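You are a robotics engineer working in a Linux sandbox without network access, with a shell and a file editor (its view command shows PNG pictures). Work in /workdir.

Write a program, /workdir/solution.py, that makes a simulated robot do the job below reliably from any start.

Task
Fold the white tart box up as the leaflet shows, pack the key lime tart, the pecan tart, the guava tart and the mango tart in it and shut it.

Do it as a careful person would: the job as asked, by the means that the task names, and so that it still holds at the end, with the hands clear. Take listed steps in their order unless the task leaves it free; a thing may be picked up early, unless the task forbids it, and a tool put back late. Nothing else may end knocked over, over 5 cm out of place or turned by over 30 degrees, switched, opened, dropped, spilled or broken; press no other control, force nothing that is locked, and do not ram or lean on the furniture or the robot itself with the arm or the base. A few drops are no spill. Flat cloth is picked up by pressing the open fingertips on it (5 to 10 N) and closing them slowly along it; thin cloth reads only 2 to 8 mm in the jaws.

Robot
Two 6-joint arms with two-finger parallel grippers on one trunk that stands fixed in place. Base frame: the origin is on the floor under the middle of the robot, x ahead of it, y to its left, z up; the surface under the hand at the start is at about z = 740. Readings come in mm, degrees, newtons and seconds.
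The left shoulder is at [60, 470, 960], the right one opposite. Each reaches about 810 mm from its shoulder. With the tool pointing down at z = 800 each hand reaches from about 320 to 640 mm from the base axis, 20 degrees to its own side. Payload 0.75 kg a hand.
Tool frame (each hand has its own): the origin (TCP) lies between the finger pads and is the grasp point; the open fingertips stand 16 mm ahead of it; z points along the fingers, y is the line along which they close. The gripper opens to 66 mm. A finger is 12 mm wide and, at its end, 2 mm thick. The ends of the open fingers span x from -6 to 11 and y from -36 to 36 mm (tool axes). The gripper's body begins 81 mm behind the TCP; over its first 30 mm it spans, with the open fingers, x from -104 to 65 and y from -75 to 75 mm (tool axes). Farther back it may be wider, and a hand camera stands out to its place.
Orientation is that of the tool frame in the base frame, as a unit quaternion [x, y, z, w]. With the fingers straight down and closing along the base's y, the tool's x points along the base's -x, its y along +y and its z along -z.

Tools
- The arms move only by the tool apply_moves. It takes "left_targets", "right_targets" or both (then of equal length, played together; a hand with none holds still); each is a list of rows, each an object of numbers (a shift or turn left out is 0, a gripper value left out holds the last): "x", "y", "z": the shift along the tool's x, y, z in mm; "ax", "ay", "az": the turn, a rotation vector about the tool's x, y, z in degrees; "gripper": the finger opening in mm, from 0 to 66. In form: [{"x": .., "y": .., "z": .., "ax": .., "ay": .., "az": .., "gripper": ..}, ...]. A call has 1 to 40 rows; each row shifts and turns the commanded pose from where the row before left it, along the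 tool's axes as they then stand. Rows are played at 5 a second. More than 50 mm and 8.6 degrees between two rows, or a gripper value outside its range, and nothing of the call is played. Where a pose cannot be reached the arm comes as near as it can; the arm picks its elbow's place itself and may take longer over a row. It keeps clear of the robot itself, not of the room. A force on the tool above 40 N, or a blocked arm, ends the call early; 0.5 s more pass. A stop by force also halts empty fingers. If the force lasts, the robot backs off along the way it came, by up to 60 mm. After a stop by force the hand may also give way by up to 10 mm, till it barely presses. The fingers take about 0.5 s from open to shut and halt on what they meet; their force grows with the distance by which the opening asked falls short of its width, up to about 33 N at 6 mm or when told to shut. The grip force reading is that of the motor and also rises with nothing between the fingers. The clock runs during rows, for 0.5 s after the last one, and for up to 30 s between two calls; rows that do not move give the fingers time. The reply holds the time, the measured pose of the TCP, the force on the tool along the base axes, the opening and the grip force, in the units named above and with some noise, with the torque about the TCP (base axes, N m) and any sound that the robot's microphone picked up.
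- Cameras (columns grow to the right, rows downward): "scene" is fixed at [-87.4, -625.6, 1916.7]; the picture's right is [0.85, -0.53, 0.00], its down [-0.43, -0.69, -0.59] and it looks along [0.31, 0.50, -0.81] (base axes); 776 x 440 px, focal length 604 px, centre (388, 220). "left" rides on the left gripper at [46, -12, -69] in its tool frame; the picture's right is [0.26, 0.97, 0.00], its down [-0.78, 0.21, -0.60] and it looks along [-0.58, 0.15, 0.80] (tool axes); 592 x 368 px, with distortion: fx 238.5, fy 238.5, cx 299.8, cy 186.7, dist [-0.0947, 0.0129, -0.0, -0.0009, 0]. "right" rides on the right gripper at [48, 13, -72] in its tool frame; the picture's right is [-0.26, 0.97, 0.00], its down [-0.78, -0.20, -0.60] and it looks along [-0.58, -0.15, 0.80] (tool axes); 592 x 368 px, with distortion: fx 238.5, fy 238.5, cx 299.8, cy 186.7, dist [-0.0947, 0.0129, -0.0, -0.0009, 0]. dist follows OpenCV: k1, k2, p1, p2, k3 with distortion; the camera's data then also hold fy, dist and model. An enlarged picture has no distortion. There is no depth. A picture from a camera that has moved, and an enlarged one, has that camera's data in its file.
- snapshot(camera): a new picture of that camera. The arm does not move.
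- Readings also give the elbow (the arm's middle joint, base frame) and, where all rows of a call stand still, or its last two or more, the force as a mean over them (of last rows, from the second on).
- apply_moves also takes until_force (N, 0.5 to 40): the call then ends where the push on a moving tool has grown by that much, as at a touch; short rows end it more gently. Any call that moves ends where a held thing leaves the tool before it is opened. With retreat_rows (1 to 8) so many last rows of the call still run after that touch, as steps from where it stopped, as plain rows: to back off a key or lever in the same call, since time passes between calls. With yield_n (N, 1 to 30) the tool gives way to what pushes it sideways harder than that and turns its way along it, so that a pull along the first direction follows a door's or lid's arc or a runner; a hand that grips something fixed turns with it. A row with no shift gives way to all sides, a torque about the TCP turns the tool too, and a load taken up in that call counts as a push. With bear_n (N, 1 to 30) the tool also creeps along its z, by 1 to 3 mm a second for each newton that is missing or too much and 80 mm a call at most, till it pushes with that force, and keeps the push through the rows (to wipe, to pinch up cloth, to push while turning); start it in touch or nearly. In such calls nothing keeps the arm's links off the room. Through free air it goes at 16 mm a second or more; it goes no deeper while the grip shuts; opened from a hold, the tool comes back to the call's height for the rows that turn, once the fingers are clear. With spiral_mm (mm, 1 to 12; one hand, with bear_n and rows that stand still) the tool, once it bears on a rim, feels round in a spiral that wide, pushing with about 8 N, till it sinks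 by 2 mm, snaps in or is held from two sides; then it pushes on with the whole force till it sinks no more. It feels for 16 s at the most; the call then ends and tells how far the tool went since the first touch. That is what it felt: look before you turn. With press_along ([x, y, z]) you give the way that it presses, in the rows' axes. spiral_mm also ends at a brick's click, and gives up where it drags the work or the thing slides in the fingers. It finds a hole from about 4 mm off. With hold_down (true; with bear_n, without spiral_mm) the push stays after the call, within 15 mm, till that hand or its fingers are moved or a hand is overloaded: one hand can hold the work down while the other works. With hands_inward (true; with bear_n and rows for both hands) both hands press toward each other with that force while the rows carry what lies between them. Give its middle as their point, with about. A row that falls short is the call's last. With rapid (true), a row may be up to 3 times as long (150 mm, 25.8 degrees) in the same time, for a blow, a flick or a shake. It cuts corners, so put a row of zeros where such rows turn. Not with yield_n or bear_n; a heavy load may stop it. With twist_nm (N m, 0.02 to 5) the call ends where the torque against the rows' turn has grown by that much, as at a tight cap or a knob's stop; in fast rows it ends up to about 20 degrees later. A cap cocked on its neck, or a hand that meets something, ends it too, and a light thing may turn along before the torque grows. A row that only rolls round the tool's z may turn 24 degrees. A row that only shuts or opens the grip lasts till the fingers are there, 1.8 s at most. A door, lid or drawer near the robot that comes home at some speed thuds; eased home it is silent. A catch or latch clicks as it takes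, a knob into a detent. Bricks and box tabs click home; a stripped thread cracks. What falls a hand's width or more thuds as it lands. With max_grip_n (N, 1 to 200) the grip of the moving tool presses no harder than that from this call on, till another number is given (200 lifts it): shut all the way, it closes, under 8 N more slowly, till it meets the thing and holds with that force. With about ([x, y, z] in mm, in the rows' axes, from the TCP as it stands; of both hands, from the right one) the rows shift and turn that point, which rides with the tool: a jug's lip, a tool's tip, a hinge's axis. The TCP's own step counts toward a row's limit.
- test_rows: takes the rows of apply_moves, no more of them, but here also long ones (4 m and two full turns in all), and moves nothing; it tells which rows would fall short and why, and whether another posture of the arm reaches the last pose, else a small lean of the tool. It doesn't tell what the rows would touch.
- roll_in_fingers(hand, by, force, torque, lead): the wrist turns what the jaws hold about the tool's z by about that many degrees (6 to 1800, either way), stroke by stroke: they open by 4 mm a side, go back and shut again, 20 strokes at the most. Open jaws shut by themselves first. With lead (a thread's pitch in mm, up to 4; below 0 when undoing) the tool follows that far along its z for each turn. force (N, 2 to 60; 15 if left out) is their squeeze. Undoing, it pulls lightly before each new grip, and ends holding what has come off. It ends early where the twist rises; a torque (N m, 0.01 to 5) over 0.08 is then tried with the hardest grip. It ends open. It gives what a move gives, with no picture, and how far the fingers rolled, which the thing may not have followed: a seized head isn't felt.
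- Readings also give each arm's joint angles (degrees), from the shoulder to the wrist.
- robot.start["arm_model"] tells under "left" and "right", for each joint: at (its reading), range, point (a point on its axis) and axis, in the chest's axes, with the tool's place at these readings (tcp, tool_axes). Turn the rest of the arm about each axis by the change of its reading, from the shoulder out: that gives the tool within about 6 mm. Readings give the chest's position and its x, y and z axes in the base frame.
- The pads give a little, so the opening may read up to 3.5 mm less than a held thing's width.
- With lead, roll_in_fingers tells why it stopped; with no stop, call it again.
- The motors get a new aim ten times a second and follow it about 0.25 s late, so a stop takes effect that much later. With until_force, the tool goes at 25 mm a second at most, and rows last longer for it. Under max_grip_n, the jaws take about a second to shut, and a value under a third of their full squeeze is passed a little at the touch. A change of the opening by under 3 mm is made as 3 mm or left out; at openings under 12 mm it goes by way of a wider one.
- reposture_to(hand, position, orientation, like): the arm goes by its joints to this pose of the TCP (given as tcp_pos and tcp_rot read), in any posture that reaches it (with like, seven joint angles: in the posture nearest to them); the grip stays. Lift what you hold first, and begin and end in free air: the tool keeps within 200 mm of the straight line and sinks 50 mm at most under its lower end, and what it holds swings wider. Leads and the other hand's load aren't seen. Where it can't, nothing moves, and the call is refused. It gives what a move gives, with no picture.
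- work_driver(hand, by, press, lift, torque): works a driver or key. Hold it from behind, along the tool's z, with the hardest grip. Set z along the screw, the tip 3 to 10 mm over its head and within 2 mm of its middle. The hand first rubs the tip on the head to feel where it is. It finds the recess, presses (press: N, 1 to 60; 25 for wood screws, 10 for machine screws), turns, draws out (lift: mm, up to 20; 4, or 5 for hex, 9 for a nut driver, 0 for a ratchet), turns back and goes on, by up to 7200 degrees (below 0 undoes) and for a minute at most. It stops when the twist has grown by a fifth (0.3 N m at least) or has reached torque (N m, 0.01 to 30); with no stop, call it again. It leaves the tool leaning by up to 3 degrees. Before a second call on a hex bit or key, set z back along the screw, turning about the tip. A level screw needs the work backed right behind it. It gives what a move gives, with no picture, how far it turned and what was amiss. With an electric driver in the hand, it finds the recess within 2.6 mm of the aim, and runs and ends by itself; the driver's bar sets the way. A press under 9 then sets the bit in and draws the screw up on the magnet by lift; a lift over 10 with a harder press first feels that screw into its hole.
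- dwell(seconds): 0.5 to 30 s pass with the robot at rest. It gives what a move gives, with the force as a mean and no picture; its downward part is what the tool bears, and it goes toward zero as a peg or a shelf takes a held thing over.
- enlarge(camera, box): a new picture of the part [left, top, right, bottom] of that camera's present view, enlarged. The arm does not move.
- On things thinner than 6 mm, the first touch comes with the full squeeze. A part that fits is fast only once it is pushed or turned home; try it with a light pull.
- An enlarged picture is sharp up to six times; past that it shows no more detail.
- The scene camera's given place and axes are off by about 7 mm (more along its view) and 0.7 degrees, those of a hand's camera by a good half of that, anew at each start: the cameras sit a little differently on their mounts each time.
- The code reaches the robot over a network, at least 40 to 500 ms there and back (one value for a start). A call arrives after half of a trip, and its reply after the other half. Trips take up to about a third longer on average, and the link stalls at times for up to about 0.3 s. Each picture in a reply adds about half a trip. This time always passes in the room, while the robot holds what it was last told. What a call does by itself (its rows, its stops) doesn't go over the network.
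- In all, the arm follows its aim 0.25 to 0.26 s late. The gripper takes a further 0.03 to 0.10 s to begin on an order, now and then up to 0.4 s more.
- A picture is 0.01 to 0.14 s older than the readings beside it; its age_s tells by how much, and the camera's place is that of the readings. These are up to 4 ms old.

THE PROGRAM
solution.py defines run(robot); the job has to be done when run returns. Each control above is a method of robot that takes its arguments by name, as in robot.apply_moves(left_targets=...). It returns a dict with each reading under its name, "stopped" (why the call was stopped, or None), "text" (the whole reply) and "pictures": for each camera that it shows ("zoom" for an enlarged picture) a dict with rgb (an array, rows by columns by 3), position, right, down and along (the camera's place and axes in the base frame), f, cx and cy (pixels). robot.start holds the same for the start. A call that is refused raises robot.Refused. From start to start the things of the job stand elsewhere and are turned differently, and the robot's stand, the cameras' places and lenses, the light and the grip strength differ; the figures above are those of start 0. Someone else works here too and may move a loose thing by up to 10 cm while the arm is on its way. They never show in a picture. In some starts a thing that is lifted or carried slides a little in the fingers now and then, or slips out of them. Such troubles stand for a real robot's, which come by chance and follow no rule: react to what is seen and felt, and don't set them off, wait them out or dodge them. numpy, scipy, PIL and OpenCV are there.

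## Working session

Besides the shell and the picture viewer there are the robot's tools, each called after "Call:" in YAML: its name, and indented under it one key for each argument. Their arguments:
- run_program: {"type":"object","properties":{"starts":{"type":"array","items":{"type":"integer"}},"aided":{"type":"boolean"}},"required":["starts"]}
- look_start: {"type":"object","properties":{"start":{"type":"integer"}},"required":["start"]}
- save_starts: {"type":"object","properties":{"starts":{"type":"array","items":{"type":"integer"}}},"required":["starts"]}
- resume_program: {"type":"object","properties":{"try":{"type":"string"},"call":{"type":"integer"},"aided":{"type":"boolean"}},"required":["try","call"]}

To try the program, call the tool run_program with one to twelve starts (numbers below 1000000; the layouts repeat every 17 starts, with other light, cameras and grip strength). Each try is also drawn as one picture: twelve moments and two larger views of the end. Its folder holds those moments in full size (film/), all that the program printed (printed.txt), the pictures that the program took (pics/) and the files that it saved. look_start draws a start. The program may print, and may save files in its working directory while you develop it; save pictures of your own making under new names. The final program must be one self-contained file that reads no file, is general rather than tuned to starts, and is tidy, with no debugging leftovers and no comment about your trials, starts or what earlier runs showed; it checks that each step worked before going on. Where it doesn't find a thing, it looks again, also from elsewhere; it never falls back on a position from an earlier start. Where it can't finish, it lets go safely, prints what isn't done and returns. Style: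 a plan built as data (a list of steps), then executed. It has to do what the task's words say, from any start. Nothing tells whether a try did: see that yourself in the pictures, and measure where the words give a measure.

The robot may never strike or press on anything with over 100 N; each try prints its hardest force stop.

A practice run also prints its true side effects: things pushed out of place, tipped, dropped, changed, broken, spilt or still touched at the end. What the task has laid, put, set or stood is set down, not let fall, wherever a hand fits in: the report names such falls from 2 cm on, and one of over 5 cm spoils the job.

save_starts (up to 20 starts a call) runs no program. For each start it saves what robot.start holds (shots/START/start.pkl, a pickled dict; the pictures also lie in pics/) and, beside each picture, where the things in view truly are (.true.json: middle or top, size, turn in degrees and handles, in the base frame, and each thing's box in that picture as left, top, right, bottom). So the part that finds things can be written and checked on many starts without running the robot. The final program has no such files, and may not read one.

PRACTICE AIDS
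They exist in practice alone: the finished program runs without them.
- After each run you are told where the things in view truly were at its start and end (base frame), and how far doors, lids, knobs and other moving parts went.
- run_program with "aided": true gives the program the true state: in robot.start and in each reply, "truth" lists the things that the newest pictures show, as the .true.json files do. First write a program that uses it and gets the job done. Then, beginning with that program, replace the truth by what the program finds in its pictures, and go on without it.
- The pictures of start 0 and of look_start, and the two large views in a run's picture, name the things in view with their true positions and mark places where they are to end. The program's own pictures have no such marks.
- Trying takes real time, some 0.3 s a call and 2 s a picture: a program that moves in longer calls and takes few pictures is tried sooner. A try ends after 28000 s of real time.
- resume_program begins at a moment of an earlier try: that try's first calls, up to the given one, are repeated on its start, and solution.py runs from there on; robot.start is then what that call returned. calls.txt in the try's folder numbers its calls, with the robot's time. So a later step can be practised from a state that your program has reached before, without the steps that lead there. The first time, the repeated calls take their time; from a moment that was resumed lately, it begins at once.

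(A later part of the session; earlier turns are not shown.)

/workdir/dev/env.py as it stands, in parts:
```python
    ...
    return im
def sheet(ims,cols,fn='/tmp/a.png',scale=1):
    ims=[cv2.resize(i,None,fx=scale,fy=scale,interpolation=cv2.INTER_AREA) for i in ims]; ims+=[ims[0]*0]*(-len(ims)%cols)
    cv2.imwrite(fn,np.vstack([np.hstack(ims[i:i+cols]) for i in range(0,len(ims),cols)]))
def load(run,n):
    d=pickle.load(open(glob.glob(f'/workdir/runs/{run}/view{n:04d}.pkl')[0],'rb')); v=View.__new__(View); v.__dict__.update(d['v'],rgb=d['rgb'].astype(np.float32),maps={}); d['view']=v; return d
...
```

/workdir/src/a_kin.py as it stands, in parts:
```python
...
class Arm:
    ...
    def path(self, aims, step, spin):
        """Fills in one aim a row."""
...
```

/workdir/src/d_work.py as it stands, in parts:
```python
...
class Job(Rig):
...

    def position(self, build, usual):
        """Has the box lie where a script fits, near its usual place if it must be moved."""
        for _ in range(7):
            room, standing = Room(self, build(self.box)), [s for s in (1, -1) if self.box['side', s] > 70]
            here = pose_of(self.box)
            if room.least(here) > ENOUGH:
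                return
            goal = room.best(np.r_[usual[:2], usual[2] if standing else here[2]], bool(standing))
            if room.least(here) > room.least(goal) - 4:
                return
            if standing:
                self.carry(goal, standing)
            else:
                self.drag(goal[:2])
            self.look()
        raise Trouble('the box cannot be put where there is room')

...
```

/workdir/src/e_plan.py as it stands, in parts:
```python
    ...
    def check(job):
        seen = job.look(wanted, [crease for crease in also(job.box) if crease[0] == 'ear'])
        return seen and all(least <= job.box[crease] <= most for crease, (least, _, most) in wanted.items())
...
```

Call:
run_program:
  starts: [300,301,302,303,304,305,306,307,308,309,310,311]

```text
start 300: the program ran to its end; ended at 1233 s after 576 calls; force stops 0; side effects: none; picture: runs/080_start300/film.png
truly, at the start (base frame, mm): white tart box middle [301.0, 155.0, 741.0], turned -10.0 degrees; key lime tart middle [408.0, -141.0, 754.0], turned -62.0 degrees; white tart box inside top [302.0, 157.0, 743.0], turned -10.0 degrees; pecan tart middle [447.0, -213.0, 754.0], turned -37.0 degrees; guava tart middle [481.0, -102.0, 754.0], turned -12.0 degrees; mango tart middle [519.0, -175.0, 754.0], turned 13.0 degrees; small baking tin middle [464.0, -158.0, 744.0], turned -62.0 degrees; white tart box right front ear middle [398.0, 28.0, 741.0], turned to -0.0 degrees (shut 90.0, open 0.0); white tart box inner wall middle [271.0, -10.0, 741.0], turned to -0.0 degrees (shut 90.0, open 0.0); white tart box wall top middle [276.0, 19.0, 741.0], turned to -0.0 degrees (shut 90.0, open 0.0); white tart box front wall middle [282.0,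 49.0, 741.0], turned to -0.0 degrees (shut 90.0, open 0.0); white tart box left front ear middle [166.0, 71.0, 741.0], turned to -0.0 degrees (shut 90.0, open 0.0); white tart box left side middle [185.0, 176.0, 741.0], turned to 0.0 degrees (shut 90.0, open 0.0); white tart box right side middle [418.0, 134.0, 741.0], turned to 0.0 degrees (shut 90.0, open 0.0); white tart box back wall middle [321.0, 262.0, 741.0], turned to -0.0 degrees (shut 90.0, open 0.0); white tart box left back ear middle [205.0, 282.0, 741.0], turned to 0.0 degrees (shut 90.0, open 0.0)
truly, at the end (base frame, mm): white tart box inside top [350.0, 36.0, 743.0], turned -10.0 degrees; white tart box back wall middle [364.0, 116.0, 768.0], turned to 87.6 degrees (shut 90.0, open 0.0); small baking tin middle [460.0, -161.0, 744.0], turned -62.0 degrees; tart box leaflet middle [610.0, 199.0, 873.0], turned -102.0 degrees; white tart box wall top middle [337.0, -43.0, 794.0], turned to 94.0 degrees (shut 90.0, open 0.0); white tart box lid middle [351.0, 42.0, 796.0], turned to 91.4 degrees (shut 90.0, open 0.0); white tart box left lid wing middle [266.0, 53.0, 775.0], turned to 91.8 degrees (shut 90.0, open 0.0); white tart box front wall middle [336.0, -46.0, 768.0], turned to 89.5 degrees (shut 90.0, open 0.0); white tart box lid flap middle [338.0, -34.0, 775.0], turned to 88.2 degrees (shut 90.0, open 0.0); white tart box inner wall middle [337.0, -39.0, 768.0], turned to 85.3 degrees (shut 90.0, open 0.0); white tart box left side middle [260.0, 50.0, 768.0], turned to 90.1 degrees (shut 90.0, open 0.0)
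truly, parts that move: white tart box right front ear turns from 90 (shut) to 0 (open) degrees: -0 at the start, -73.2 to 151.2 on the way, 89.6 at the end; white tart box inner wall turns from 90 (shut) to 0 (open) degrees: -0 at the start, -0 to 111.1 on the way, 85.3 at the end; white tart box wall top turns from 90 (shut) to 0 (open) degrees: -0 at the start, -0.1 to 98.1 on the way, 94 at the end; white tart box front wall turns from 90 (shut) to 0 (open) degrees: -0 at the start, -1.1 to 90.5 on the way, 89.5 at the end; white tart box left front ear turns from 90 (shut) to 0 (open) degrees: -0 at the start, -70.3 to 152.9 on the way, 89.6 at the end; white tart box left side turns from 90 (shut) to 0 (open) degrees: 0 at the start, 0 to 158.5 on the way, 90.1 at the end; white tart box right side turns from 90 (shut) to 0 (open) degrees: 0 at the start, 0 to 159.4 on the way, 90 at the end; white tart box back wall turns from 90 (shut) to 0 (open) degrees: -0 at the start, -0.8 to 90.5 on the way, 87.6 at the end
The box is folded, packed and shut.

start 301: the program ran to its end; ended at 1110 s after 520 calls; force stops 0; side effects: none; picture: runs/080_start301/film.png
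truly, at the start (base frame, mm): white tart box middle [319.0, 135.0, 741.0], turned 11.0 degrees; key lime tart middle [531.0, -278.0, 754.0], turned 31.0 degrees; white tart box inside top [319.0, 137.0, 743.0], turned 11.0 degrees; pecan tart middle [602.0, -236.0, 754.0], turned 56.0 degrees; guava tart middle [490.0, -207.0, 754.0], turned 81.0 degrees; mango tart middle [560.0, -165.0, 754.0], turned 106.0 degrees; white tart box front wall middle [339.0, 29.0, 741.0], turned to -0.0 degrees (shut 90.0, open 0.0); white tart box left front ear middle [223.0, 8.0, 741.0], turned to -0.0 degrees (shut 90.0, open 0.0); white tart box wall top middle [344.0, -1.0, 741.0], turned to -0.0 degrees (shut 90.0, open 0.0); white tart box left side middle [203.0, 113.0, 741.0], turned to 0.0 degrees (shut 90.0, open 0.0); white tart box inner wall middle [350.0, -30.0, 741.0], turned to -0.0 degrees (shut 90.0, open 0.0); small baking tin middle [546.0, -222.0, 744.0], turned 31.0 degrees; white tart box right front ear middle [455.0, 51.0, 741.0], turned to -0.0 degrees (shut 90.0, open 0.0); white tart box right side middle [435.0, 157.0, 741.0], turned to 0.0 degrees (shut 90.0, open 0.0); white tart box back wall middle [299.0, 241.0, 741.0], turned to -0.0 degrees (shut 90.0, open 0.0); white tart box left back ear middle [183.0, 219.0, 741.0], turned to 0.0 degrees (shut 90.0, open 0.0)
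truly, at the end (base frame, mm): white tart box inside top [351.0, 10.0, 743.0], turned -10.0 degrees; white tart box wall top middle [337.0, -69.0, 794.0], turned to 94.1 degrees (shut 90.0, open 0.0); white tart box back wall middle [365.0, 89.0, 768.0], turned to 87.7 degrees (shut 90.0, open 0.0); small baking tin middle [546.0, -222.0, 744.0], turned 31.0 degrees; white tart box front wall middle [336.0, -73.0, 768.0], turned to 89.5 degrees (shut 90.0, open 0.0); white tart box inner wall middle [337.0, -65.0, 768.0], turned to 85.2 degrees (shut 90.0, open 0.0); white tart box lid flap middle [338.0, -61.0, 768.0], turned to 85.8 degrees (shut 90.0, open 0.0)
truly, parts that move: white tart box front wall turns from 90 (shut) to 0 (open) degrees: -0 at the start, -1.7 to 90.5 on the way, 89.5 at the end; white tart box left front ear turns from 90 (shut) to 0 (open) degrees: -0 at the start, -71.1 to 153.7 on the way, 89.6 at the end; white tart box wall top turns from 90 (shut) to 0 (open) degrees: -0 at the start, -0.1 to 98 on the way, 94.1 at the end; white tart box left side turns from 90 (shut) to 0 (open) degrees: 0 at the start, 0 to 158.7 on the way, 90.2 at the end; white tart box inner wall turns from 90 (shut) to 0 (open) degrees: -0 at the start, -0 to 109.4 on the way, 85.2 at the end; white tart box right front ear turns from 90 (shut) to 0 (open) degrees: -0 at the start, -74.3 to 149.7 on the way, 89.6 at the end; white tart box right side turns from 90 (shut) to 0 (open) degrees: 0 at the start, 0 to 159.7 on the way, 90 at the end; white tart box back wall turns from 90 (shut) to 0 (open) degrees: -0 at the start, -1.4 to 90.5 on the way, 87.7 at the end
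fold the flap in: the box seems to have moved
The box is folded, packed and shut.

start 302: the program ran to its end; ended at 1217 s after 562 calls; force stops 0; side effects: none; picture: runs/080_start302/film.png
truly, at the start (base frame, mm): white tart box middle [410.0, 72.0, 741.0], turned -7.0 degrees; key lime tart middle [544.0, -239.0, 754.0], turned 113.0 degrees; white tart box inside top [410.0, 74.0, 743.0], turned -7.0 degrees; pecan tart middle [511.0, -164.0, 754.0], turned 138.0 degrees; guava tart middle [469.0, -272.0, 754.0], turned 163.0 degrees; mango tart middle [436.0, -196.0, 754.0], turned -172.0 degrees; white tart box left side middle [292.0, 87.0, 741.0], turned to 0.0 degrees (shut 90.0, open 0.0); white tart box left front ear middle [279.0, -20.0, 741.0], turned to -0.0 degrees (shut 90.0, open 0.0); white tart box front wall middle [396.0, -35.0, 741.0], turned to -0.0 degrees (shut 90.0, open 0.0); white tart box left back ear middle [306.0, 194.0, 741.0], turned to 0.0 degrees (shut 90.0, open 0.0); white tart box back wall middle [423.0, 180.0, 741.0], turned to -0.0 degrees (shut 90.0, open 0.0); white tart box wall top middle [392.0, -65.0, 741.0], turned to -0.0 degrees (shut 90.0, open 0.0); white tart box inner wall middle [389.0, -94.0, 741.0], turned to -0.0 degrees (shut 90.0, open 0.0); small baking tin middle [490.0, -218.0, 744.0], turned 113.0 degrees; white tart box right side middle [527.0, 57.0, 741.0], turned to 0.0 degrees (shut 90.0, open 0.0); white tart box right front ear middle [513.0, -49.0, 741.0], turned to -0.0 degrees (shut 90.0, open 0.0)
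truly, at the end (base frame, mm): white tart box inside top [354.0, 13.0, 743.0], turned -10.0 degrees; small baking tin middle [490.0, -218.0, 744.0], turned 113.0 degrees; white tart box wall top middle [341.0, -66.0, 794.0], turned to 94.0 degrees (shut 90.0, open 0.0); white tart box back wall middle [368.0, 93.0, 768.0], turned to 87.7 degrees (shut 90.0, open 0.0); white tart box front wall middle [340.0, -69.0, 768.0], turned to 89.5 degrees (shut 90.0, open 0.0); white tart box inner wall middle [341.0, -62.0, 768.0], turned to 85.3 degrees (shut 90.0, open 0.0); white tart box lid flap middle [342.0, -58.0, 772.0], turned to 87.1 degrees (shut 90.0, open 0.0); white tart box lid middle [355.0, 18.0, 794.0], turned to 92.7 degrees (shut 90.0, open 0.0)
truly, parts that move: white tart box left side turns from 90 (shut) to 0 (open) degrees: 0 at the start, 0 to 157.8 on the way, 89.8 at the end; white tart box left front ear turns from 90 (shut) to 0 (open) degrees: -0 at the start, -68.1 to 153.3 on the way, 89.6 at the end; white tart box front wall turns from 90 (shut) to 0 (open) degrees: -0 at the start, -1.7 to 90.5 on the way, 89.5 at the end; white tart box left back ear turns from 90 (shut) to 0 (open) degrees: 0 at the start, -68.1 to 152.7 on the way, 89.5 at the end; white tart box back wall turns from 90 (shut) to 0 (open) degrees: -0 at the start, -1.4 to 90.5 on the way, 87.7 at the end; white tart box wall top turns from 90 (shut) to 0 (open) degrees: -0 at the start, -0.1 to 98.2 on the way, 94 at the end; white tart box inner wall turns from 90 (shut) to 0 (open) degrees: -0 at the start, -0 to 111.3 on the way, 85.3 at the end; white tart box right side turns from 90 (shut) to 0 (open) degrees: 0 at the start, 0 to 159.4 on the way, 89.9 at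 the end
The box is folded, packed and shut.

start 303: the program ran to its end; ended at 1256 s after 590 calls; force stops 0; side effects: none; picture: runs/080_start303/film.png
truly, at the start (base frame, mm): white tart box middle [502.0, 264.0, 741.0], turned 3.0 degrees; key lime tart middle [340.0, 20.0, 754.0], turned -111.0 degrees; white tart box inside top [502.0, 266.0, 743.0], turned 3.0 degrees; pecan tart middle [310.0, -57.0, 754.0], turned -86.0 degrees; guava tart middle [416.0, -10.0, 754.0], turned -61.0 degrees; mango tart middle [387.0, -86.0, 754.0], turned -36.0 degrees; white tart box back wall middle [496.0, 372.0, 741.0], turned to -0.0 degrees (shut 90.0, open 0.0); white tart box left back ear middle [379.0, 365.0, 741.0], turned to 0.0 degrees (shut 90.0, open 0.0); white tart box lid middle [491.0, 475.0, 741.0], turned to 0.0 degrees (shut 90.0, open 0.0); white tart box left lid wing middle [383.0, 472.0, 741.0], turned to 0.0 degrees (shut 90.0, open 0.0); small baking tin middle [363.0, -33.0, 744.0], turned -111.0 degrees; white tart box left side middle [384.0, 257.0, 741.0], turned to 0.0 degrees (shut 90.0, open 0.0); white tart box right back ear middle [614.0, 378.0, 741.0], turned to 0.0 degrees (shut 90.0, open 0.0); white tart box right lid wing middle [598.0, 484.0, 741.0], turned to 0.0 degrees (shut 90.0, open 0.0); white tart box right side middle [620.0, 271.0, 741.0], turned to 0.0 degrees (shut 90.0, open 0.0); white tart box lid flap middle [485.0, 573.0, 741.0], turned to 0.0 degrees (shut 90.0, open 0.0)
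truly, at the end (base frame, mm): white tart box back wall middle [388.0, 252.0, 768.0], turned to 87.6 degrees (shut 90.0, open 0.0); white tart box lid middle [377.0, 177.0, 796.0], turned to 91.3 degrees (shut 90.0, open 0.0); white tart box left lid wing middle [292.0, 186.0, 776.0], turned to 94.7 degrees (shut 90.0, open 0.0); white tart box left side middle [286.0, 183.0, 768.0], turned to 90.0 degrees (shut 90.0, open 0.0); white tart box right side middle [467.0, 156.0, 768.0], turned to 90.1 degrees (shut 90.0, open 0.0); white tart box wall top middle [364.0, 92.0, 794.0], turned to 92.9 degrees (shut 90.0, open 0.0); white tart box inner wall middle [365.0, 96.0, 768.0], turned to 86.4 degrees (shut 90.0, open 0.0); white tart box front wall middle [364.0, 89.0, 768.0], turned to 89.5 degrees (shut 90.0, open 0.0)
truly, parts that move: white tart box back wall turns from 90 (shut) to 0 (open) degrees: -0 at the start, -1 to 90.5 on the way, 87.6 at the end; white tart box left back ear turns from 90 (shut) to 0 (open) degrees: 0 at the start, -75.2 to 153.2 on the way, 89.5 at the end; white tart box lid turns from 90 (shut) to 0 (open) degrees: 0 at the start, -2.3 to 91.3 on the way, 91.3 at the end; white tart box left lid wing turns from 90 (shut) to 0 (open) degrees: 0 at the start, 0 to 163 on the way, 94.7 at the end; white tart box left side turns from 90 (shut) to 0 (open) degrees: 0 at the start, 0 to 160 on the way, 90 at the end; white tart box right back ear turns from 90 (shut) to 0 (open) degrees: 0 at the start, -70.4 to 153.3 on the way, 89.5 at the end; white tart box right lid wing turns from 90 (shut) to 0 (open) degrees: 0 at the start, 0 to 163.4 on the way, 96.3 at the end; white tart box right side turns from 90 (shut) to 0 (open)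 degrees: 0 at the start, 0 to 159.7 on the way, 90.1 at the end
The box is folded, packed and shut.

start 304: the program ran to its end; ended at 1527 s after 613 calls; force stops 0; side effects: none; picture: runs/080_start304/film.png
truly, at the start (base frame, mm): white tart box middle [333.0, 292.0, 741.0], turned -155.0 degrees; key lime tart middle [408.0, -203.0, 754.0], turned 126.0 degrees; white tart box inside top [333.0, 290.0, 743.0], turned -155.0 degrees; pecan tart middle [360.0, -136.0, 754.0], turned 151.0 degrees; guava tart middle [342.0, -251.0, 754.0], turned 176.0 degrees; mango tart middle [294.0, -184.0, 754.0], turned -159.0 degrees; small baking tin middle [351.0, -193.0, 744.0], turned 126.0 degrees; white tart box right lid wing middle [325.0, 52.0, 741.0], turned to 0.0 degrees (shut 90.0, open 0.0); white tart box right back ear middle [270.0, 145.0, 741.0], turned to 0.0 degrees (shut 90.0, open 0.0); white tart box lid middle [421.0, 100.0, 741.0], turned to 0.0 degrees (shut 90.0, open 0.0); white tart box lid flap middle [462.0, 11.0, 741.0], turned to 0.0 degrees (shut 90.0, open 0.0); white tart box back wall middle [378.0, 194.0, 741.0], turned to -0.0 degrees (shut 90.0, open 0.0); white tart box right side middle [225.0, 243.0, 741.0], turned to 0.0 degrees (shut 90.0, open 0.0); white tart box left lid wing middle [520.0, 142.0, 741.0], turned to 0.0 degrees (shut 90.0, open 0.0); white tart box left back ear middle [485.0, 244.0, 741.0], turned to 0.0 degrees (shut 90.0, open 0.0); white tart box right front ear middle [181.0, 340.0, 741.0], turned to -0.0 degrees (shut 90.0, open 0.0)
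truly, at the end (base frame, mm): white tart box inside top [351.0, 38.0, 743.0], turned -10.0 degrees; small baking tin middle [354.0, -196.0, 744.0], turned 126.0 degrees; tart box leaflet middle [626.0, 359.0, 873.0], turned -73.0 degrees; white tart box back wall middle [366.0, 117.0, 768.0], turned to 87.7 degrees (shut 90.0, open 0.0); white tart box lid middle [352.0, 43.0, 794.0], turned to 92.7 degrees (shut 90.0, open 0.0); white tart box wall top middle [337.0, -41.0, 794.0], turned to 93.9 degrees (shut 90.0, open 0.0); white tart box left lid wing middle [267.0, 55.0, 774.0], turned to 93.9 degrees (shut 90.0, open 0.0); white tart box left side middle [261.0, 52.0, 768.0], turned to 90.2 degrees (shut 90.0, open 0.0); white tart box front wall middle [336.0, -44.0, 768.0], turned to 89.5 degrees (shut 90.0, open 0.0); white tart box inner wall middle [338.0, -37.0, 768.0], turned to 85.3 degrees (shut 90.0, open 0.0); white tart box lid flap middle [338.0, -33.0, 771.0], turned to 87.0 degrees (shut 90.0, open 0.0)
truly, parts that move: white tart box right lid wing turns from 90 (shut) to 0 (open) degrees: 0 at the start, 0 to 163.5 on the way, 96.7 at the end; white tart box right back ear turns from 90 (shut) to 0 (open) degrees: 0 at the start, -72.3 to 153.1 on the way, 89.5 at the end; white tart box lid turns from 90 (shut) to 0 (open) degrees: 0 at the start, -8.6 to 92.7 on the way, 92.7 at the end; white tart box lid flap turns from 90 (shut) to 0 (open) degrees: 0 at the start, -21.5 to 108.3 on the way, 87 at the end; white tart box back wall turns from 90 (shut) to 0 (open) degrees: -0 at the start, -1.4 to 90.5 on the way, 87.7 at the end; white tart box right side turns from 90 (shut) to 0 (open) degrees: 0 at the start, 0 to 160.3 on the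 way, 90 at the end; white tart box left lid wing turns from 90 (shut) to 0 (open) degrees: 0 at the start, 0 to 161.6 on the way, 93.9 at the end; white tart box left back ear turns from 90 (shut) to 0 (open) degrees: 0 at the start, -73 to 153 on the way, 89.5 at the end
The box is folded, packed and shut.

start 305: the program ran to its end; ended at 1265 s after 569 calls; force stops 0; side effects: none; picture: runs/080_start305/film.png
truly, at the start (base frame, mm): white tart box middle [417.0, 365.0, 741.0], turned 17.0 degrees; key lime tart middle [372.0, -65.0, 754.0], turned -61.0 degrees; white tart box inside top [416.0, 367.0, 743.0], turned 17.0 degrees; pecan tart middle [411.0, -137.0, 754.0], turned -36.0 degrees; guava tart middle [444.0, -26.0, 754.0], turned -11.0 degrees; mango tart middle [483.0, -98.0, 754.0], turned 14.0 degrees; white tart box left front ear middle [335.0, 228.0, 741.0], turned to -0.0 degrees (shut 90.0, open 0.0); small baking tin middle [427.0, -82.0, 744.0], turned -61.0 degrees; white tart box left side middle [303.0, 331.0, 741.0], turned to 0.0 degrees (shut 90.0, open 0.0); white tart box inner wall middle [465.0, 205.0, 741.0], turned to -0.0 degrees (shut 90.0, open 0.0); white tart box wall top middle [457.0, 233.0, 741.0], turned to -0.0 degrees (shut 90.0, open 0.0); white tart box front wall middle [448.0, 262.0, 741.0], turned to -0.0 degrees (shut 90.0, open 0.0); white tart box left back ear middle [272.0, 434.0, 741.0], turned to 0.0 degrees (shut 90.0, open 0.0); white tart box right front ear middle [561.0, 297.0, 741.0], turned to -0.0 degrees (shut 90.0, open 0.0); white tart box back wall middle [385.0, 469.0, 741.0], turned to -0.0 degrees (shut 90.0, open 0.0)
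truly, at the end (base frame, mm): white tart box back wall middle [380.0, 230.0, 768.0], turned to 87.6 degrees (shut 90.0, open 0.0); white tart box lid middle [368.0, 155.0, 795.0], turned to 91.8 degrees (shut 90.0, open 0.0); white tart box left lid wing middle [282.0, 166.0, 775.0], turned to 92.4 degrees (shut 90.0, open 0.0); white tart box left side middle [276.0, 163.0, 768.0], turned to 90.0 degrees (shut 90.0, open 0.0); white tart box right side middle [457.0, 133.0, 768.0], turned to 90.0 degrees (shut 90.0, open 0.0); white tart box wall top middle [354.0, 71.0, 794.0], turned to 94.1 degrees (shut 90.0, open 0.0); white tart box inner wall middle [354.0, 75.0, 768.0], turned to 85.1 degrees (shut 90.0, open 0.0); white tart box front wall middle [353.0, 68.0, 768.0], turned to 89.5 degrees (shut 90.0, open 0.0); small baking tin middle [426.0, -84.0, 744.0], turned -61.0 degrees
truly, parts that move: white tart box left front ear turns from 90 (shut) to 0 (open) degrees: -0 at the start, -72.4 to 152.9 on the way, 89.6 at the end; white tart box left side turns from 90 (shut) to 0 (open) degrees: 0 at the start, 0 to 159.1 on the way, 90 at the end; white tart box inner wall turns from 90 (shut) to 0 (open) degrees: -0 at the start, -0 to 109.7 on the way, 85.1 at the end; white tart box wall top turns from 90 (shut) to 0 (open) degrees: -0 at the start, -0.1 to 98 on the way, 94.1 at the end; white tart box front wall turns from 90 (shut) to 0 (open) degrees: -0 at the start, -1.5 to 90.5 on the way, 89.5 at the end; white tart box left back ear turns from 90 (shut) to 0 (open) degrees: 0 at the start, -72.4 to 153.6 on the way, 89.5 at the end; white tart box right front ear turns from 90 (shut) to 0 (open) degrees: -0 at the start, -73.8 to 148.9 on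 the way, 89.6 at the end; white tart box back wall turns from 90 (shut) to 0 (open) degrees: -0 at the start, -1.1 to 90.5 on the way, 87.6 at the end
The box is folded, packed and shut.

start 306: the program ran to its end; ended at 1263 s after 544 calls; force stops 0; side effects: none; picture: runs/080_start306/film.png
truly, at the start (base frame, mm): white tart box middle [299.0, 94.0, 741.0], turned -17.0 degrees; key lime tart middle [305.0, -349.0, 754.0], turned 12.0 degrees; white tart box inside top [300.0, 95.0, 743.0], turned -17.0 degrees; pecan tart middle [385.0, -333.0, 754.0], turned 37.0 degrees; guava tart middle [288.0, -269.0, 754.0], turned 62.0 degrees; mango tart middle [369.0, -252.0, 754.0], turned 87.0 degrees; white tart box right front ear middle [382.0, -43.0, 741.0], turned to -0.0 degrees (shut 90.0, open 0.0); white tart box right side middle [413.0, 60.0, 741.0], turned to 0.0 degrees (shut 90.0, open 0.0); white tart box front wall middle [268.0, -10.0, 741.0], turned to -0.0 degrees (shut 90.0, open 0.0); white tart box wall top middle [260.0, -39.0, 741.0], turned to -0.0 degrees (shut 90.0, open 0.0); white tart box inner wall middle [251.0, -67.0, 741.0], turned to -0.0 degrees (shut 90.0, open 0.0); white tart box right back ear middle [443.0, 163.0, 741.0], turned to 0.0 degrees (shut 90.0, open 0.0); white tart box back wall middle [330.0, 198.0, 741.0], turned to -0.0 degrees (shut 90.0, open 0.0); white tart box left side middle [186.0, 128.0, 741.0], turned to -0.0 degrees (shut 90.0, open 0.0); small baking tin middle [337.0, -301.0, 744.0], turned 12.0 degrees; white tart box left back ear middle [217.0, 231.0, 741.0], turned to 0.0 degrees (shut 90.0, open 0.0)
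truly, at the end (base frame, mm): white tart box inside top [352.0, 8.0, 743.0], turned -10.0 degrees; small baking tin middle [336.0, -301.0, 744.0], turned 12.0 degrees; white tart box back wall middle [366.0, 88.0, 768.0], turned to 87.7 degrees (shut 90.0, open 0.0); white tart box wall top middle [338.0, -70.0, 794.0], turned to 93.9 degrees (shut 90.0, open 0.0); white tart box front wall middle [337.0, -74.0, 768.0], turned to 89.5 degrees (shut 90.0, open 0.0); white tart box inner wall middle [339.0, -67.0, 768.0], turned to 85.3 degrees (shut 90.0, open 0.0); white tart box lid flap middle [339.0, -62.0, 769.0], turned to 86.2 degrees (shut 90.0, open 0.0); white tart box lid middle [353.0, 14.0, 793.0], turned to 93.5 degrees (shut 90.0, open 0.0)
truly, parts that move: white tart box right front ear turns from 90 (shut) to 0 (open) degrees: -0 at the start, -73.9 to 150.2 on the way, 89.6 at the end; white tart box right side turns from 90 (shut) to 0 (open) degrees: 0 at the start, 0 to 159.6 on the way, 89.9 at the end; white tart box front wall turns from 90 (shut) to 0 (open) degrees: -0 at the start, -4.3 to 90.6 on the way, 89.5 at the end; white tart box wall top turns from 90 (shut) to 0 (open) degrees: -0 at the start, -0.1 to 97.7 on the way, 93.9 at the end; white tart box inner wall turns from 90 (shut) to 0 (open) degrees: -0 at the start, -0 to 109.7 on the way, 85.3 at the end; white tart box right back ear turns from 90 (shut) to 0 (open) degrees: 0 at the start, -68.5 to 152.7 on the way, 89.5 at the end; white tart box back wall turns from 90 (shut) to 0 (open) degrees: -0 at the start, -1.3 to 90.5 on the way, 87.7 at the end; white tart box left side turns from 90 (shut) to 0 (open) degrees: -0 at the start, -0 to 160.2 on the way, 89.9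 at the end
fold the flap in: the box seems to have moved
The box is folded, packed and shut.

start 307: the program ran to its end; ended at 1085 s after 494 calls; force stops 0; side effects: none; picture: runs/080_start307/film.png
truly, at the start (base frame, mm): white tart box middle [334.0, 127.0, 741.0], turned -12.0 degrees; key lime tart middle [432.0, -169.0, 754.0], turned -94.0 degrees; white tart box inside top [334.0, 129.0, 743.0], turned -12.0 degrees; pecan tart middle [426.0, -251.0, 754.0], turned -69.0 degrees; guava tart middle [513.0, -175.0, 754.0], turned -44.0 degrees; mango tart middle [508.0, -256.0, 754.0], turned -19.0 degrees; white tart box front wall middle [312.0, 21.0, 741.0], turned to -0.0 degrees (shut 90.0, open 0.0); white tart box wall top middle [306.0, -8.0, 741.0], turned to -0.0 degrees (shut 90.0, open 0.0); white tart box right side middle [450.0, 104.0, 741.0], turned to 0.0 degrees (shut 90.0, open 0.0); white tart box right front ear middle [428.0, -2.0, 741.0], turned to -0.0 degrees (shut 90.0, open 0.0); white tart box inner wall middle [300.0, -37.0, 741.0], turned to -0.0 degrees (shut 90.0, open 0.0); white tart box left side middle [218.0, 151.0, 741.0], turned to -0.0 degrees (shut 90.0, open 0.0); white tart box back wall middle [355.0, 233.0, 741.0], turned to -0.0 degrees (shut 90.0, open 0.0); white tart box left front ear middle [197.0, 45.0, 741.0], turned to -0.0 degrees (shut 90.0, open 0.0); white tart box right back ear middle [471.0, 209.0, 741.0], turned to 0.0 degrees (shut 90.0, open 0.0); white tart box left back ear middle [240.0, 256.0, 741.0], turned to 0.0 degrees (shut 90.0, open 0.0)
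truly, at the end (base frame, mm): white tart box inside top [342.0, 16.0, 743.0], turned -11.0 degrees; small baking tin middle [470.0, -213.0, 744.0], turned -94.0 degrees; white tart box back wall middle [358.0, 95.0, 768.0], turned to 87.7 degrees (shut 90.0, open 0.0); white tart box wall top middle [328.0, -63.0, 794.0], turned to 94.4 degrees (shut 90.0, open 0.0); white tart box front wall middle [327.0, -66.0, 768.0], turned to 89.5 degrees (shut 90.0, open 0.0); white tart box inner wall middle [328.0, -59.0, 768.0], turned to 84.8 degrees (shut 90.0, open 0.0); white tart box lid flap middle [329.0, -55.0, 769.0], turned to 86.3 degrees (shut 90.0, open 0.0); white tart box lid middle [343.0, 21.0, 793.0], turned to 93.5 degrees (shut 90.0, open 0.0)
truly, parts that move: white tart box front wall turns from 90 (shut) to 0 (open) degrees: -0 at the start, -0.4 to 90.5 on the way, 89.5 at the end; white tart box wall top turns from 90 (shut) to 0 (open) degrees: -0 at the start, -0.1 to 98.3 on the way, 94.4 at the end; white tart box right side turns from 90 (shut) to 0 (open) degrees: 0 at the start, 0 to 160 on the way, 90 at the end; white tart box right front ear turns from 90 (shut) to 0 (open) degrees: -0 at the start, -75.1 to 151.7 on the way, 89.6 at the end; white tart box inner wall turns from 90 (shut) to 0 (open) degrees: -0 at the start, -0 to 110.2 on the way, 84.8 at the end; white tart box left side turns from 90 (shut) to 0 (open) degrees: -0 at the start, -0 to 159.6 on the way, 90.1 at the end; white tart box back wall turns from 90 (shut) to 0 (open) degrees: -0 at the start, -0.4 to 90.5 on the way, 87.7 at the end; white tart box left front ear turns from 90 (shut) to 0 (open) degrees: -0 at the start, -73.7 to 152.2 on the way, 89.6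 at the end
The box is folded, packed and shut.

start 308: the program ran to its end; ended at 1319 s after 531 calls; force stops 0; side effects: none; picture: runs/080_start308/film.png
truly, at the start (base frame, mm): white tart box middle [295.0, 148.0, 741.0], turned 10.0 degrees; key lime tart middle [427.0, -334.0, 754.0], turned 34.0 degrees; white tart box inside top [295.0, 150.0, 743.0], turned 10.0 degrees; pecan tart middle [496.0, -289.0, 754.0], turned 59.0 degrees; guava tart middle [382.0, -266.0, 754.0], turned 84.0 degrees; mango tart middle [450.0, -220.0, 754.0], turned 109.0 degrees; small baking tin middle [439.0, -277.0, 744.0], turned 34.0 degrees; white tart box front wall middle [314.0, 42.0, 741.0], turned to -0.0 degrees (shut 90.0, open 0.0); white tart box wall top middle [320.0, 12.0, 741.0], turned to -0.0 degrees (shut 90.0, open 0.0); white tart box inner wall middle [325.0, -17.0, 741.0], turned to -0.0 degrees (shut 90.0, open 0.0); white tart box left front ear middle [198.0, 21.0, 741.0], turned to -0.0 degrees (shut 90.0, open 0.0); white tart box left side middle [179.0, 127.0, 741.0], turned to 0.0 degrees (shut 90.0, open 0.0); white tart box right front ear middle [430.0, 63.0, 741.0], turned to -0.0 degrees (shut 90.0, open 0.0); white tart box right side middle [411.0, 169.0, 741.0], turned to 0.0 degrees (shut 90.0, open 0.0); white tart box back wall middle [276.0, 255.0, 741.0], turned to -0.0 degrees (shut 90.0, open 0.0); white tart box left back ear middle [160.0, 233.0, 741.0], turned to 0.0 degrees (shut 90.0, open 0.0)
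truly, at the end (base frame, mm): white tart box inside top [358.0, 5.0, 743.0], turned -11.0 degrees; small baking tin middle [439.0, -277.0, 744.0], turned 34.0 degrees; white tart box wall top middle [344.0, -74.0, 794.0], turned to 94.0 degrees (shut 90.0, open 0.0); white tart box back wall middle [373.0, 85.0, 768.0], turned to 87.7 degrees (shut 90.0, open 0.0); white tart box front wall middle [343.0, -77.0, 768.0], turned to 89.5 degrees (shut 90.0, open 0.0); white tart box inner wall middle [344.0, -70.0, 768.0], turned to 85.3 degrees (shut 90.0, open 0.0); white tart box lid flap middle [345.0, -66.0, 769.0], turned to 86.4 degrees (shut 90.0, open 0.0)
truly, parts that move: white tart box front wall turns from 90 (shut) to 0 (open) degrees: -0 at the start, -3.3 to 90.5 on the way, 89.5 at the end; white tart box wall top turns from 90 (shut) to 0 (open) degrees: -0 at the start, -0.1 to 98.3 on the way, 94 at the end; white tart box inner wall turns from 90 (shut) to 0 (open) degrees: -0 at the start, -0 to 109.9 on the way, 85.3 at the end; white tart box left front ear turns from 90 (shut) to 0 (open) degrees: -0 at the start, -72.2 to 153.6 on the way, 89.6 at the end; white tart box left side turns from 90 (shut) to 0 (open) degrees: 0 at the start, 0 to 159.1 on the way, 89.9 at the end; white tart box right front ear turns from 90 (shut) to 0 (open) degrees: -0 at the start, -73.2 to 147.5 on the way, 89.6 at the end; white tart box right side turns from 90 (shut) to 0 (open) degrees: 0 at the start, 0 to 159.4 on the way, 90.1 at the end; white tart box back wall turns from 90 (shut) to 0 (open) degrees: -0 at the start, -1.5 to 90.5 on the way, 87.7 at the end
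crease a wing: the box seems to have moved
The box is folded, packed and shut.

start 309: the program ran to its end; ended at 1164 s after 509 calls; force stops 0; side effects: none; picture: runs/080_start309/film.png
truly, at the start (base frame, mm): white tart box middle [311.0, 51.0, 741.0], turned 20.0 degrees; key lime tart middle [386.0, -344.0, 754.0], turned 90.0 degrees; white tart box inside top [311.0, 53.0, 743.0], turned 20.0 degrees; pecan tart middle [385.0, -262.0, 754.0], turned 115.0 degrees; guava tart middle [304.0, -344.0, 754.0], turned 140.0 degrees; mango tart middle [303.0, -262.0, 754.0], turned 165.0 degrees; white tart box front wall middle [349.0, -50.0, 741.0], turned to -0.0 degrees (shut 90.0, open 0.0); white tart box left side middle [200.0, 10.0, 741.0], turned to 0.0 degrees (shut 90.0, open 0.0); white tart box wall top middle [359.0, -78.0, 741.0], turned to -0.0 degrees (shut 90.0, open 0.0); white tart box left front ear middle [238.0, -90.0, 741.0], turned to -0.0 degrees (shut 90.0, open 0.0); white tart box inner wall middle [369.0, -106.0, 741.0], turned to -0.0 degrees (shut 90.0, open 0.0); white tart box back wall middle [274.0, 153.0, 741.0], turned to -0.0 degrees (shut 90.0, open 0.0); white tart box right side middle [422.0, 92.0, 741.0], turned to 0.0 degrees (shut 90.0, open 0.0); white tart box right front ear middle [459.0, -9.0, 741.0], turned to -0.0 degrees (shut 90.0, open 0.0); white tart box left back ear middle [163.0, 111.0, 741.0], turned to 0.0 degrees (shut 90.0, open 0.0); white tart box right back ear middle [385.0, 193.0, 741.0], turned to 0.0 degrees (shut 90.0, open 0.0)
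truly, at the end (base frame, mm): white tart box inside top [347.0, 13.0, 743.0], turned -9.0 degrees; small baking tin middle [344.0, -303.0, 744.0], turned 90.0 degrees; white tart box back wall middle [360.0, 93.0, 768.0], turned to 87.6 degrees (shut 90.0, open 0.0); white tart box wall top middle [335.0, -66.0, 794.0], turned to 93.3 degrees (shut 90.0, open 0.0); white tart box front wall middle [334.0, -70.0, 768.0], turned to 89.5 degrees (shut 90.0, open 0.0); white tart box lid flap middle [336.0, -58.0, 774.0], turned to 87.7 degrees (shut 90.0, open 0.0); white tart box inner wall middle [335.0, -63.0, 768.0], turned to 85.9 degrees (shut 90.0, open 0.0); white tart box lid middle [348.0, 18.0, 795.0], turned to 92.0 degrees (shut 90.0, open 0.0)
truly, parts that move: white tart box front wall turns from 90 (shut) to 0 (open) degrees: -0 at the start, -2.2 to 90.5 on the way, 89.5 at the end; white tart box left side turns from 90 (shut) to 0 (open) degrees: 0 at the start, 0 to 158.4 on the way, 89.9 at the end; white tart box wall top turns from 90 (shut) to 0 (open) degrees: -0 at the start, -0.1 to 98.2 on the way, 93.3 at the end; white tart box left front ear turns from 90 (shut) to 0 (open) degrees: -0 at the start, -70.2 to 153.5 on the way, 89.6 at the end; white tart box inner wall turns from 90 (shut) to 0 (open) degrees: -0 at the start, -0 to 110.3 on the way, 85.9 at the end; white tart box back wall turns from 90 (shut) to 0 (open) degrees: -0 at the start, -1 to 90.5 on the way, 87.6 at the end; white tart box right side turns from 90 (shut) to 0 (open) degrees: 0 at the start, 0 to 159 on the way, 89.9 at the end; white tart box right front ear turns from 90 (shut) to 0 (open) degrees: -0 at the start, -71.9 to 150.5 on the way, 89.6 at the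 end
The box is folded, packed and shut.

start 310: the program ran to its end; ended at 1139 s after 506 calls; force stops 0; side effects: none; picture: runs/080_start310/film.png
truly, at the start (base frame, mm): white tart box middle [425.0, 145.0, 741.0], turned -8.0 degrees; key lime tart middle [466.0, -343.0, 754.0], turned 149.0 degrees; white tart box inside top [425.0, 147.0, 743.0], turned -8.0 degrees; pecan tart middle [395.0, -301.0, 754.0], turned 174.0 degrees; guava tart middle [424.0, -413.0, 754.0], turned -161.0 degrees; mango tart middle [353.0, -372.0, 754.0], turned -136.0 degrees; white tart box left front ear middle [294.0, 54.0, 741.0], turned to -0.0 degrees (shut 90.0, open 0.0); white tart box wall top middle [407.0, 8.0, 741.0], turned to -0.0 degrees (shut 90.0, open 0.0); white tart box inner wall middle [403.0, -21.0, 741.0], turned to -0.0 degrees (shut 90.0, open 0.0); white tart box front wall middle [411.0, 38.0, 741.0], turned to -0.0 degrees (shut 90.0, open 0.0); white tart box left side middle [308.0, 161.0, 741.0], turned to 0.0 degrees (shut 90.0, open 0.0); white tart box right front ear middle [528.0, 23.0, 741.0], turned to -0.0 degrees (shut 90.0, open 0.0); small baking tin middle [410.0, -357.0, 744.0], turned 149.0 degrees; white tart box right side middle [542.0, 130.0, 741.0], turned to 0.0 degrees (shut 90.0, open 0.0); white tart box left back ear middle [322.0, 267.0, 741.0], turned to 0.0 degrees (shut 90.0, open 0.0); white tart box back wall middle [439.0, 252.0, 741.0], turned to -0.0 degrees (shut 90.0, open 0.0)
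truly, at the end (base frame, mm): white tart box inside top [342.0, 23.0, 743.0], turned -7.0 degrees; small baking tin middle [410.0, -357.0, 744.0], turned 149.0 degrees; white tart box back wall middle [352.0, 103.0, 768.0], turned to 87.6 degrees (shut 90.0, open 0.0); white tart box wall top middle [331.0, -57.0, 794.0], turned to 94.0 degrees (shut 90.0, open 0.0); white tart box front wall middle [331.0, -60.0, 768.0], turned to 89.5 degrees (shut 90.0, open 0.0); white tart box inner wall middle [332.0, -53.0, 768.0], turned to 85.2 degrees (shut 90.0, open 0.0); white tart box lid flap middle [332.0, -49.0, 772.0], turned to 87.3 degrees (shut 90.0, open 0.0); white tart box lid middle [342.0, 28.0, 794.0], turned to 92.4 degrees (shut 90.0, open 0.0)
truly, parts that move: white tart box left front ear turns from 90 (shut) to 0 (open) degrees: -0 at the start, -71.6 to 152.7 on the way, 89.6 at the end; white tart box wall top turns from 90 (shut) to 0 (open) degrees: -0 at the start, -0.1 to 97.7 on the way, 94 at the end; white tart box inner wall turns from 90 (shut) to 0 (open) degrees: -0 at the start, -0 to 111.2 on the way, 85.2 at the end; white tart box front wall turns from 90 (shut) to 0 (open) degrees: -0 at the start, -3.1 to 90.5 on the way, 89.5 at the end; white tart box left side turns from 90 (shut) to 0 (open) degrees: 0 at the start, 0 to 158.9 on the way, 90 at the end; white tart box right front ear turns from 90 (shut) to 0 (open) degrees: -0 at the start, -74.1 to 148.9 on the way, 89.6 at the end; white tart box right side turns from 90 (shut) to 0 (open) degrees: 0 at the start, 0 to 159.7 on the way, 89.9 at the end; white tart box left back ear turns from 90 (shut) to 0 (open) degrees: 0 at the start, -71.6 to 153.4 on the way, 89.5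 at the end
The box is folded, packed and shut.

start 311: the program ran to its end; ended at 1247 s after 578 calls; force stops 0; side effects: none; picture: runs/080_start311/film.png
truly, at the start (base frame, mm): white tart box middle [361.0, 247.0, 741.0], turned 9.0 degrees; key lime tart middle [376.0, -49.0, 754.0], turned -137.0 degrees; white tart box inside top [361.0, 249.0, 743.0], turned 9.0 degrees; pecan tart middle [316.0, -105.0, 754.0], turned -112.0 degrees; guava tart middle [432.0, -109.0, 754.0], turned -87.0 degrees; mango tart middle [372.0, -165.0, 754.0], turned -62.0 degrees; small baking tin middle [374.0, -107.0, 744.0], turned -137.0 degrees; white tart box front wall middle [378.0, 140.0, 741.0], turned to -0.0 degrees (shut 90.0, open 0.0); white tart box wall top middle [382.0, 111.0, 741.0], turned to -0.0 degrees (shut 90.0, open 0.0); white tart box inner wall middle [386.0, 82.0, 741.0], turned to -0.0 degrees (shut 90.0, open 0.0); white tart box right front ear middle [494.0, 159.0, 741.0], turned to -0.0 degrees (shut 90.0, open 0.0); white tart box left front ear middle [261.0, 123.0, 741.0], turned to -0.0 degrees (shut 90.0, open 0.0); white tart box right side middle [478.0, 265.0, 741.0], turned to 0.0 degrees (shut 90.0, open 0.0); white tart box left side middle [244.0, 230.0, 741.0], turned to 0.0 degrees (shut 90.0, open 0.0); white tart box back wall middle [345.0, 355.0, 741.0], turned to -0.0 degrees (shut 90.0, open 0.0); white tart box right back ear middle [462.0, 371.0, 741.0], turned to 0.0 degrees (shut 90.0, open 0.0)
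truly, at the end (base frame, mm): white tart box back wall middle [381.0, 202.0, 768.0], turned to 87.6 degrees (shut 90.0, open 0.0); white tart box lid middle [368.0, 127.0, 796.0], turned to 91.5 degrees (shut 90.0, open 0.0); white tart box left lid wing middle [282.0, 137.0, 775.0], turned to 91.1 degrees (shut 90.0, open 0.0); white tart box left side middle [277.0, 135.0, 768.0], turned to 89.8 degrees (shut 90.0, open 0.0); white tart box right side middle [458.0, 105.0, 768.0], turned to 90.0 degrees (shut 90.0, open 0.0); small baking tin middle [376.0, -108.0, 744.0], turned -138.0 degrees; white tart box wall top middle [354.0, 43.0, 794.0], turned to 93.9 degrees (shut 90.0, open 0.0); white tart box lid flap middle [356.0, 51.0, 775.0], turned to 88.1 degrees (shut 90.0, open 0.0); tart box leaflet middle [689.0, 258.0, 873.0], turned -86.0 degrees; white tart box inner wall middle [355.0, 46.0, 768.0], turned to 85.3 degrees (shut 90.0, open 0.0); white tart box front wall middle [354.0, 39.0, 768.0], turned to 89.5 degrees (shut 90.0, open 0.0)
truly, parts that move: white tart box front wall turns from 90 (shut) to 0 (open) degrees: -0 at the start, -1.1 to 90.5 on the way, 89.5 at the end; white tart box wall top turns from 90 (shut) to 0 (open) degrees: -0 at the start, -0.1 to 98.2 on the way, 93.9 at the end; white tart box inner wall turns from 90 (shut) to 0 (open) degrees: -0 at the start, -0 to 110.3 on the way, 85.3 at the end; white tart box right front ear turns from 90 (shut) to 0 (open) degrees: -0 at the start, -73.6 to 151.2 on the way, 89.6 at the end; white tart box left front ear turns from 90 (shut) to 0 (open) degrees: -0 at the start, -75.2 to 151.9 on the way, 89.6 at the end; white tart box right side turns from 90 (shut) to 0 (open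) degrees: 0 at the start, 0 to 159.5 on the way, 90 at the end; white tart box left side turns from 90 (shut) to 0 (open) degrees: 0 at the start, 0 to 160 on the way, 89.8 at the end; white tart box back wall turns from 90 (shut) to 0 (open) degrees: -0 at the start, -0.8 to 90.5 on the way, 87.6 at the end
The box is folded, packed and shut.
```

```bash
cd /workdir; ls runs/080_start300 runs/080_start300/film; ls runs/080_start300/pics | tail -30 | tr '\n' ' '; cat > dev/check.py <<'E'
# python3 dev/check.py 080 : last look into the box and the end, for each run
import sys,glob,cv2,numpy as np,json,os
tiles=[]
for run in sorted(sum((glob.glob(f'/workdir/runs/{a}_*') for a in sys.argv[1:]),[])):
    pics=sorted(glob.glob(run+'/pics/*_right.png'))
    def score(f):
        im=cv2.imread(f).astype(int); b,g,r=im[...,0],im[...,1],im[...,2]
        return ((g-b>45)&(g>r-8)).sum()
    # the last picture in which the key lime filling shows
    f=next(f for f in pics[::-1] if score(f)>120 and json.load(open(f[:-3]+'json')).get('position',[0,0,0])[2]<1010 and json.load(open(f[:-3]+'json'))['position'][1]>-90)
    a=cv2.resize(cv2.imread(f)[:300,90:500],(273,200))
    e=cv2.imread(sorted(glob.glob(run+'/film/*'))[-1]); film=cv2.imread(run+'/film.png')
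    e=cv2.resize(film[400:590,960:1280],(320,200))
    t=np.hstack([a,e]); cv2.putText(t,run[-3:]+' '+os.path.basename(f)[:3],(3,14),0,.5,(0,255,255),2); tiles.append(t)
tiles+=[tiles[0]*0]*(-len(tiles)%3)
cv2.imwrite('/tmp/a.png',np.vstack([np.hstack(tiles[i:i+3]) for i in range(0,len(tiles),3)]))
E
python3 dev/check.py 080
```

```text
runs/080_start300:
calls.txt
film
film.png
pics
printed.txt
solution.py

runs/080_start300/film:
00_0s.png
01_39s.png
02_88s.png
03_141s.png
04_211s.png
05_302s.png
06_419s.png
07_581s.png
08_802s.png
09_940s.png
10_1099s.png
11_1233s.png
561_right.json 561_right.png 563_right.json 563_right.png 565_right.json 565_right.png 569_right.json 569_right.png 574_right.json 574_right.png 581_right.json 581_right.png 584_right.json 584_right.png 604_right.json 604_right.png 605_left.json 605_left.png 608_right.json 608_right.png 610_right.json 610_right.png 616_right.json 616_right.png 617_left.json 617_left.png 619_right.json 619_right.png 629_right.json 629_right.png 
```

View /tmp/a.png

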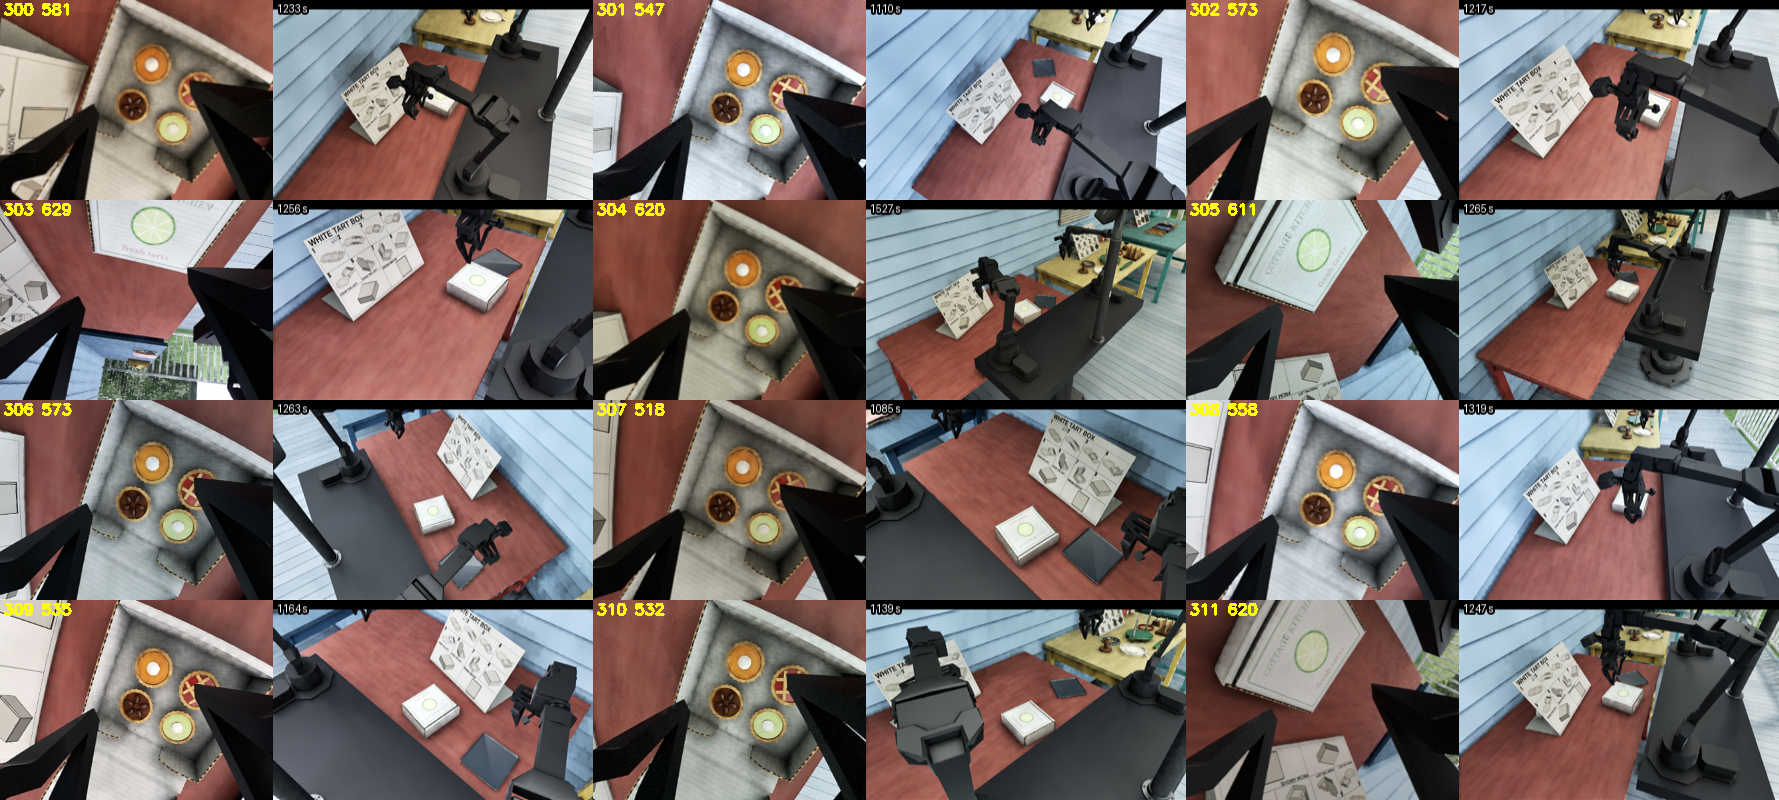

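```bash
cd /workdir; cat > dev/check.py <<'E'
# python3 dev/check.py 080 : last look into the box and the end, for each run
import sys,glob,cv2,numpy as np,json,os
tiles=[]
for run in sorted(sum((glob.glob(f'/workdir/runs/{a}*') for a in sys.argv[1:]),[])):
    pics=sorted(glob.glob(run+'/pics/*_right.png'))
    def score(f):
        im=cv2.imread(f).astype(int); b,g,r=im[...,0],im[...,1],im[...,2]
        return ((g-b>50)&(r-g>25)).sum()
    def above(f):
        p=json.load(open(f[:-3]+'json'))['position']; return 940<p[2]<1010 and -90<p[1]<40
    f=next(f for f in pics[::-1] if above(f) and score(f)>500)
    a=cv2.resize(cv2.imread(f)[:300,90:500],(273,200))
    e=cv2.resize(cv2.imread(run+'/film.png')[400:590,960:1280],(320,200))
    t=np.hstack([a,e]); cv2.putText(t,run[-3:]+' '+os.path.basename(f)[:3],(3,14),0,.5,(0,255,255),2); tiles.append(t)
tiles+=[tiles[0]*0]*(-len(tiles)%3)
cv2.imwrite('/tmp/a.png',np.vstack([np.hstack(tiles[i:i+3]) for i in range(0,len(tiles),3)]))
E
python3 dev/check.py 080_start303 080_start305 080_start311
```

```text
(no output)
```

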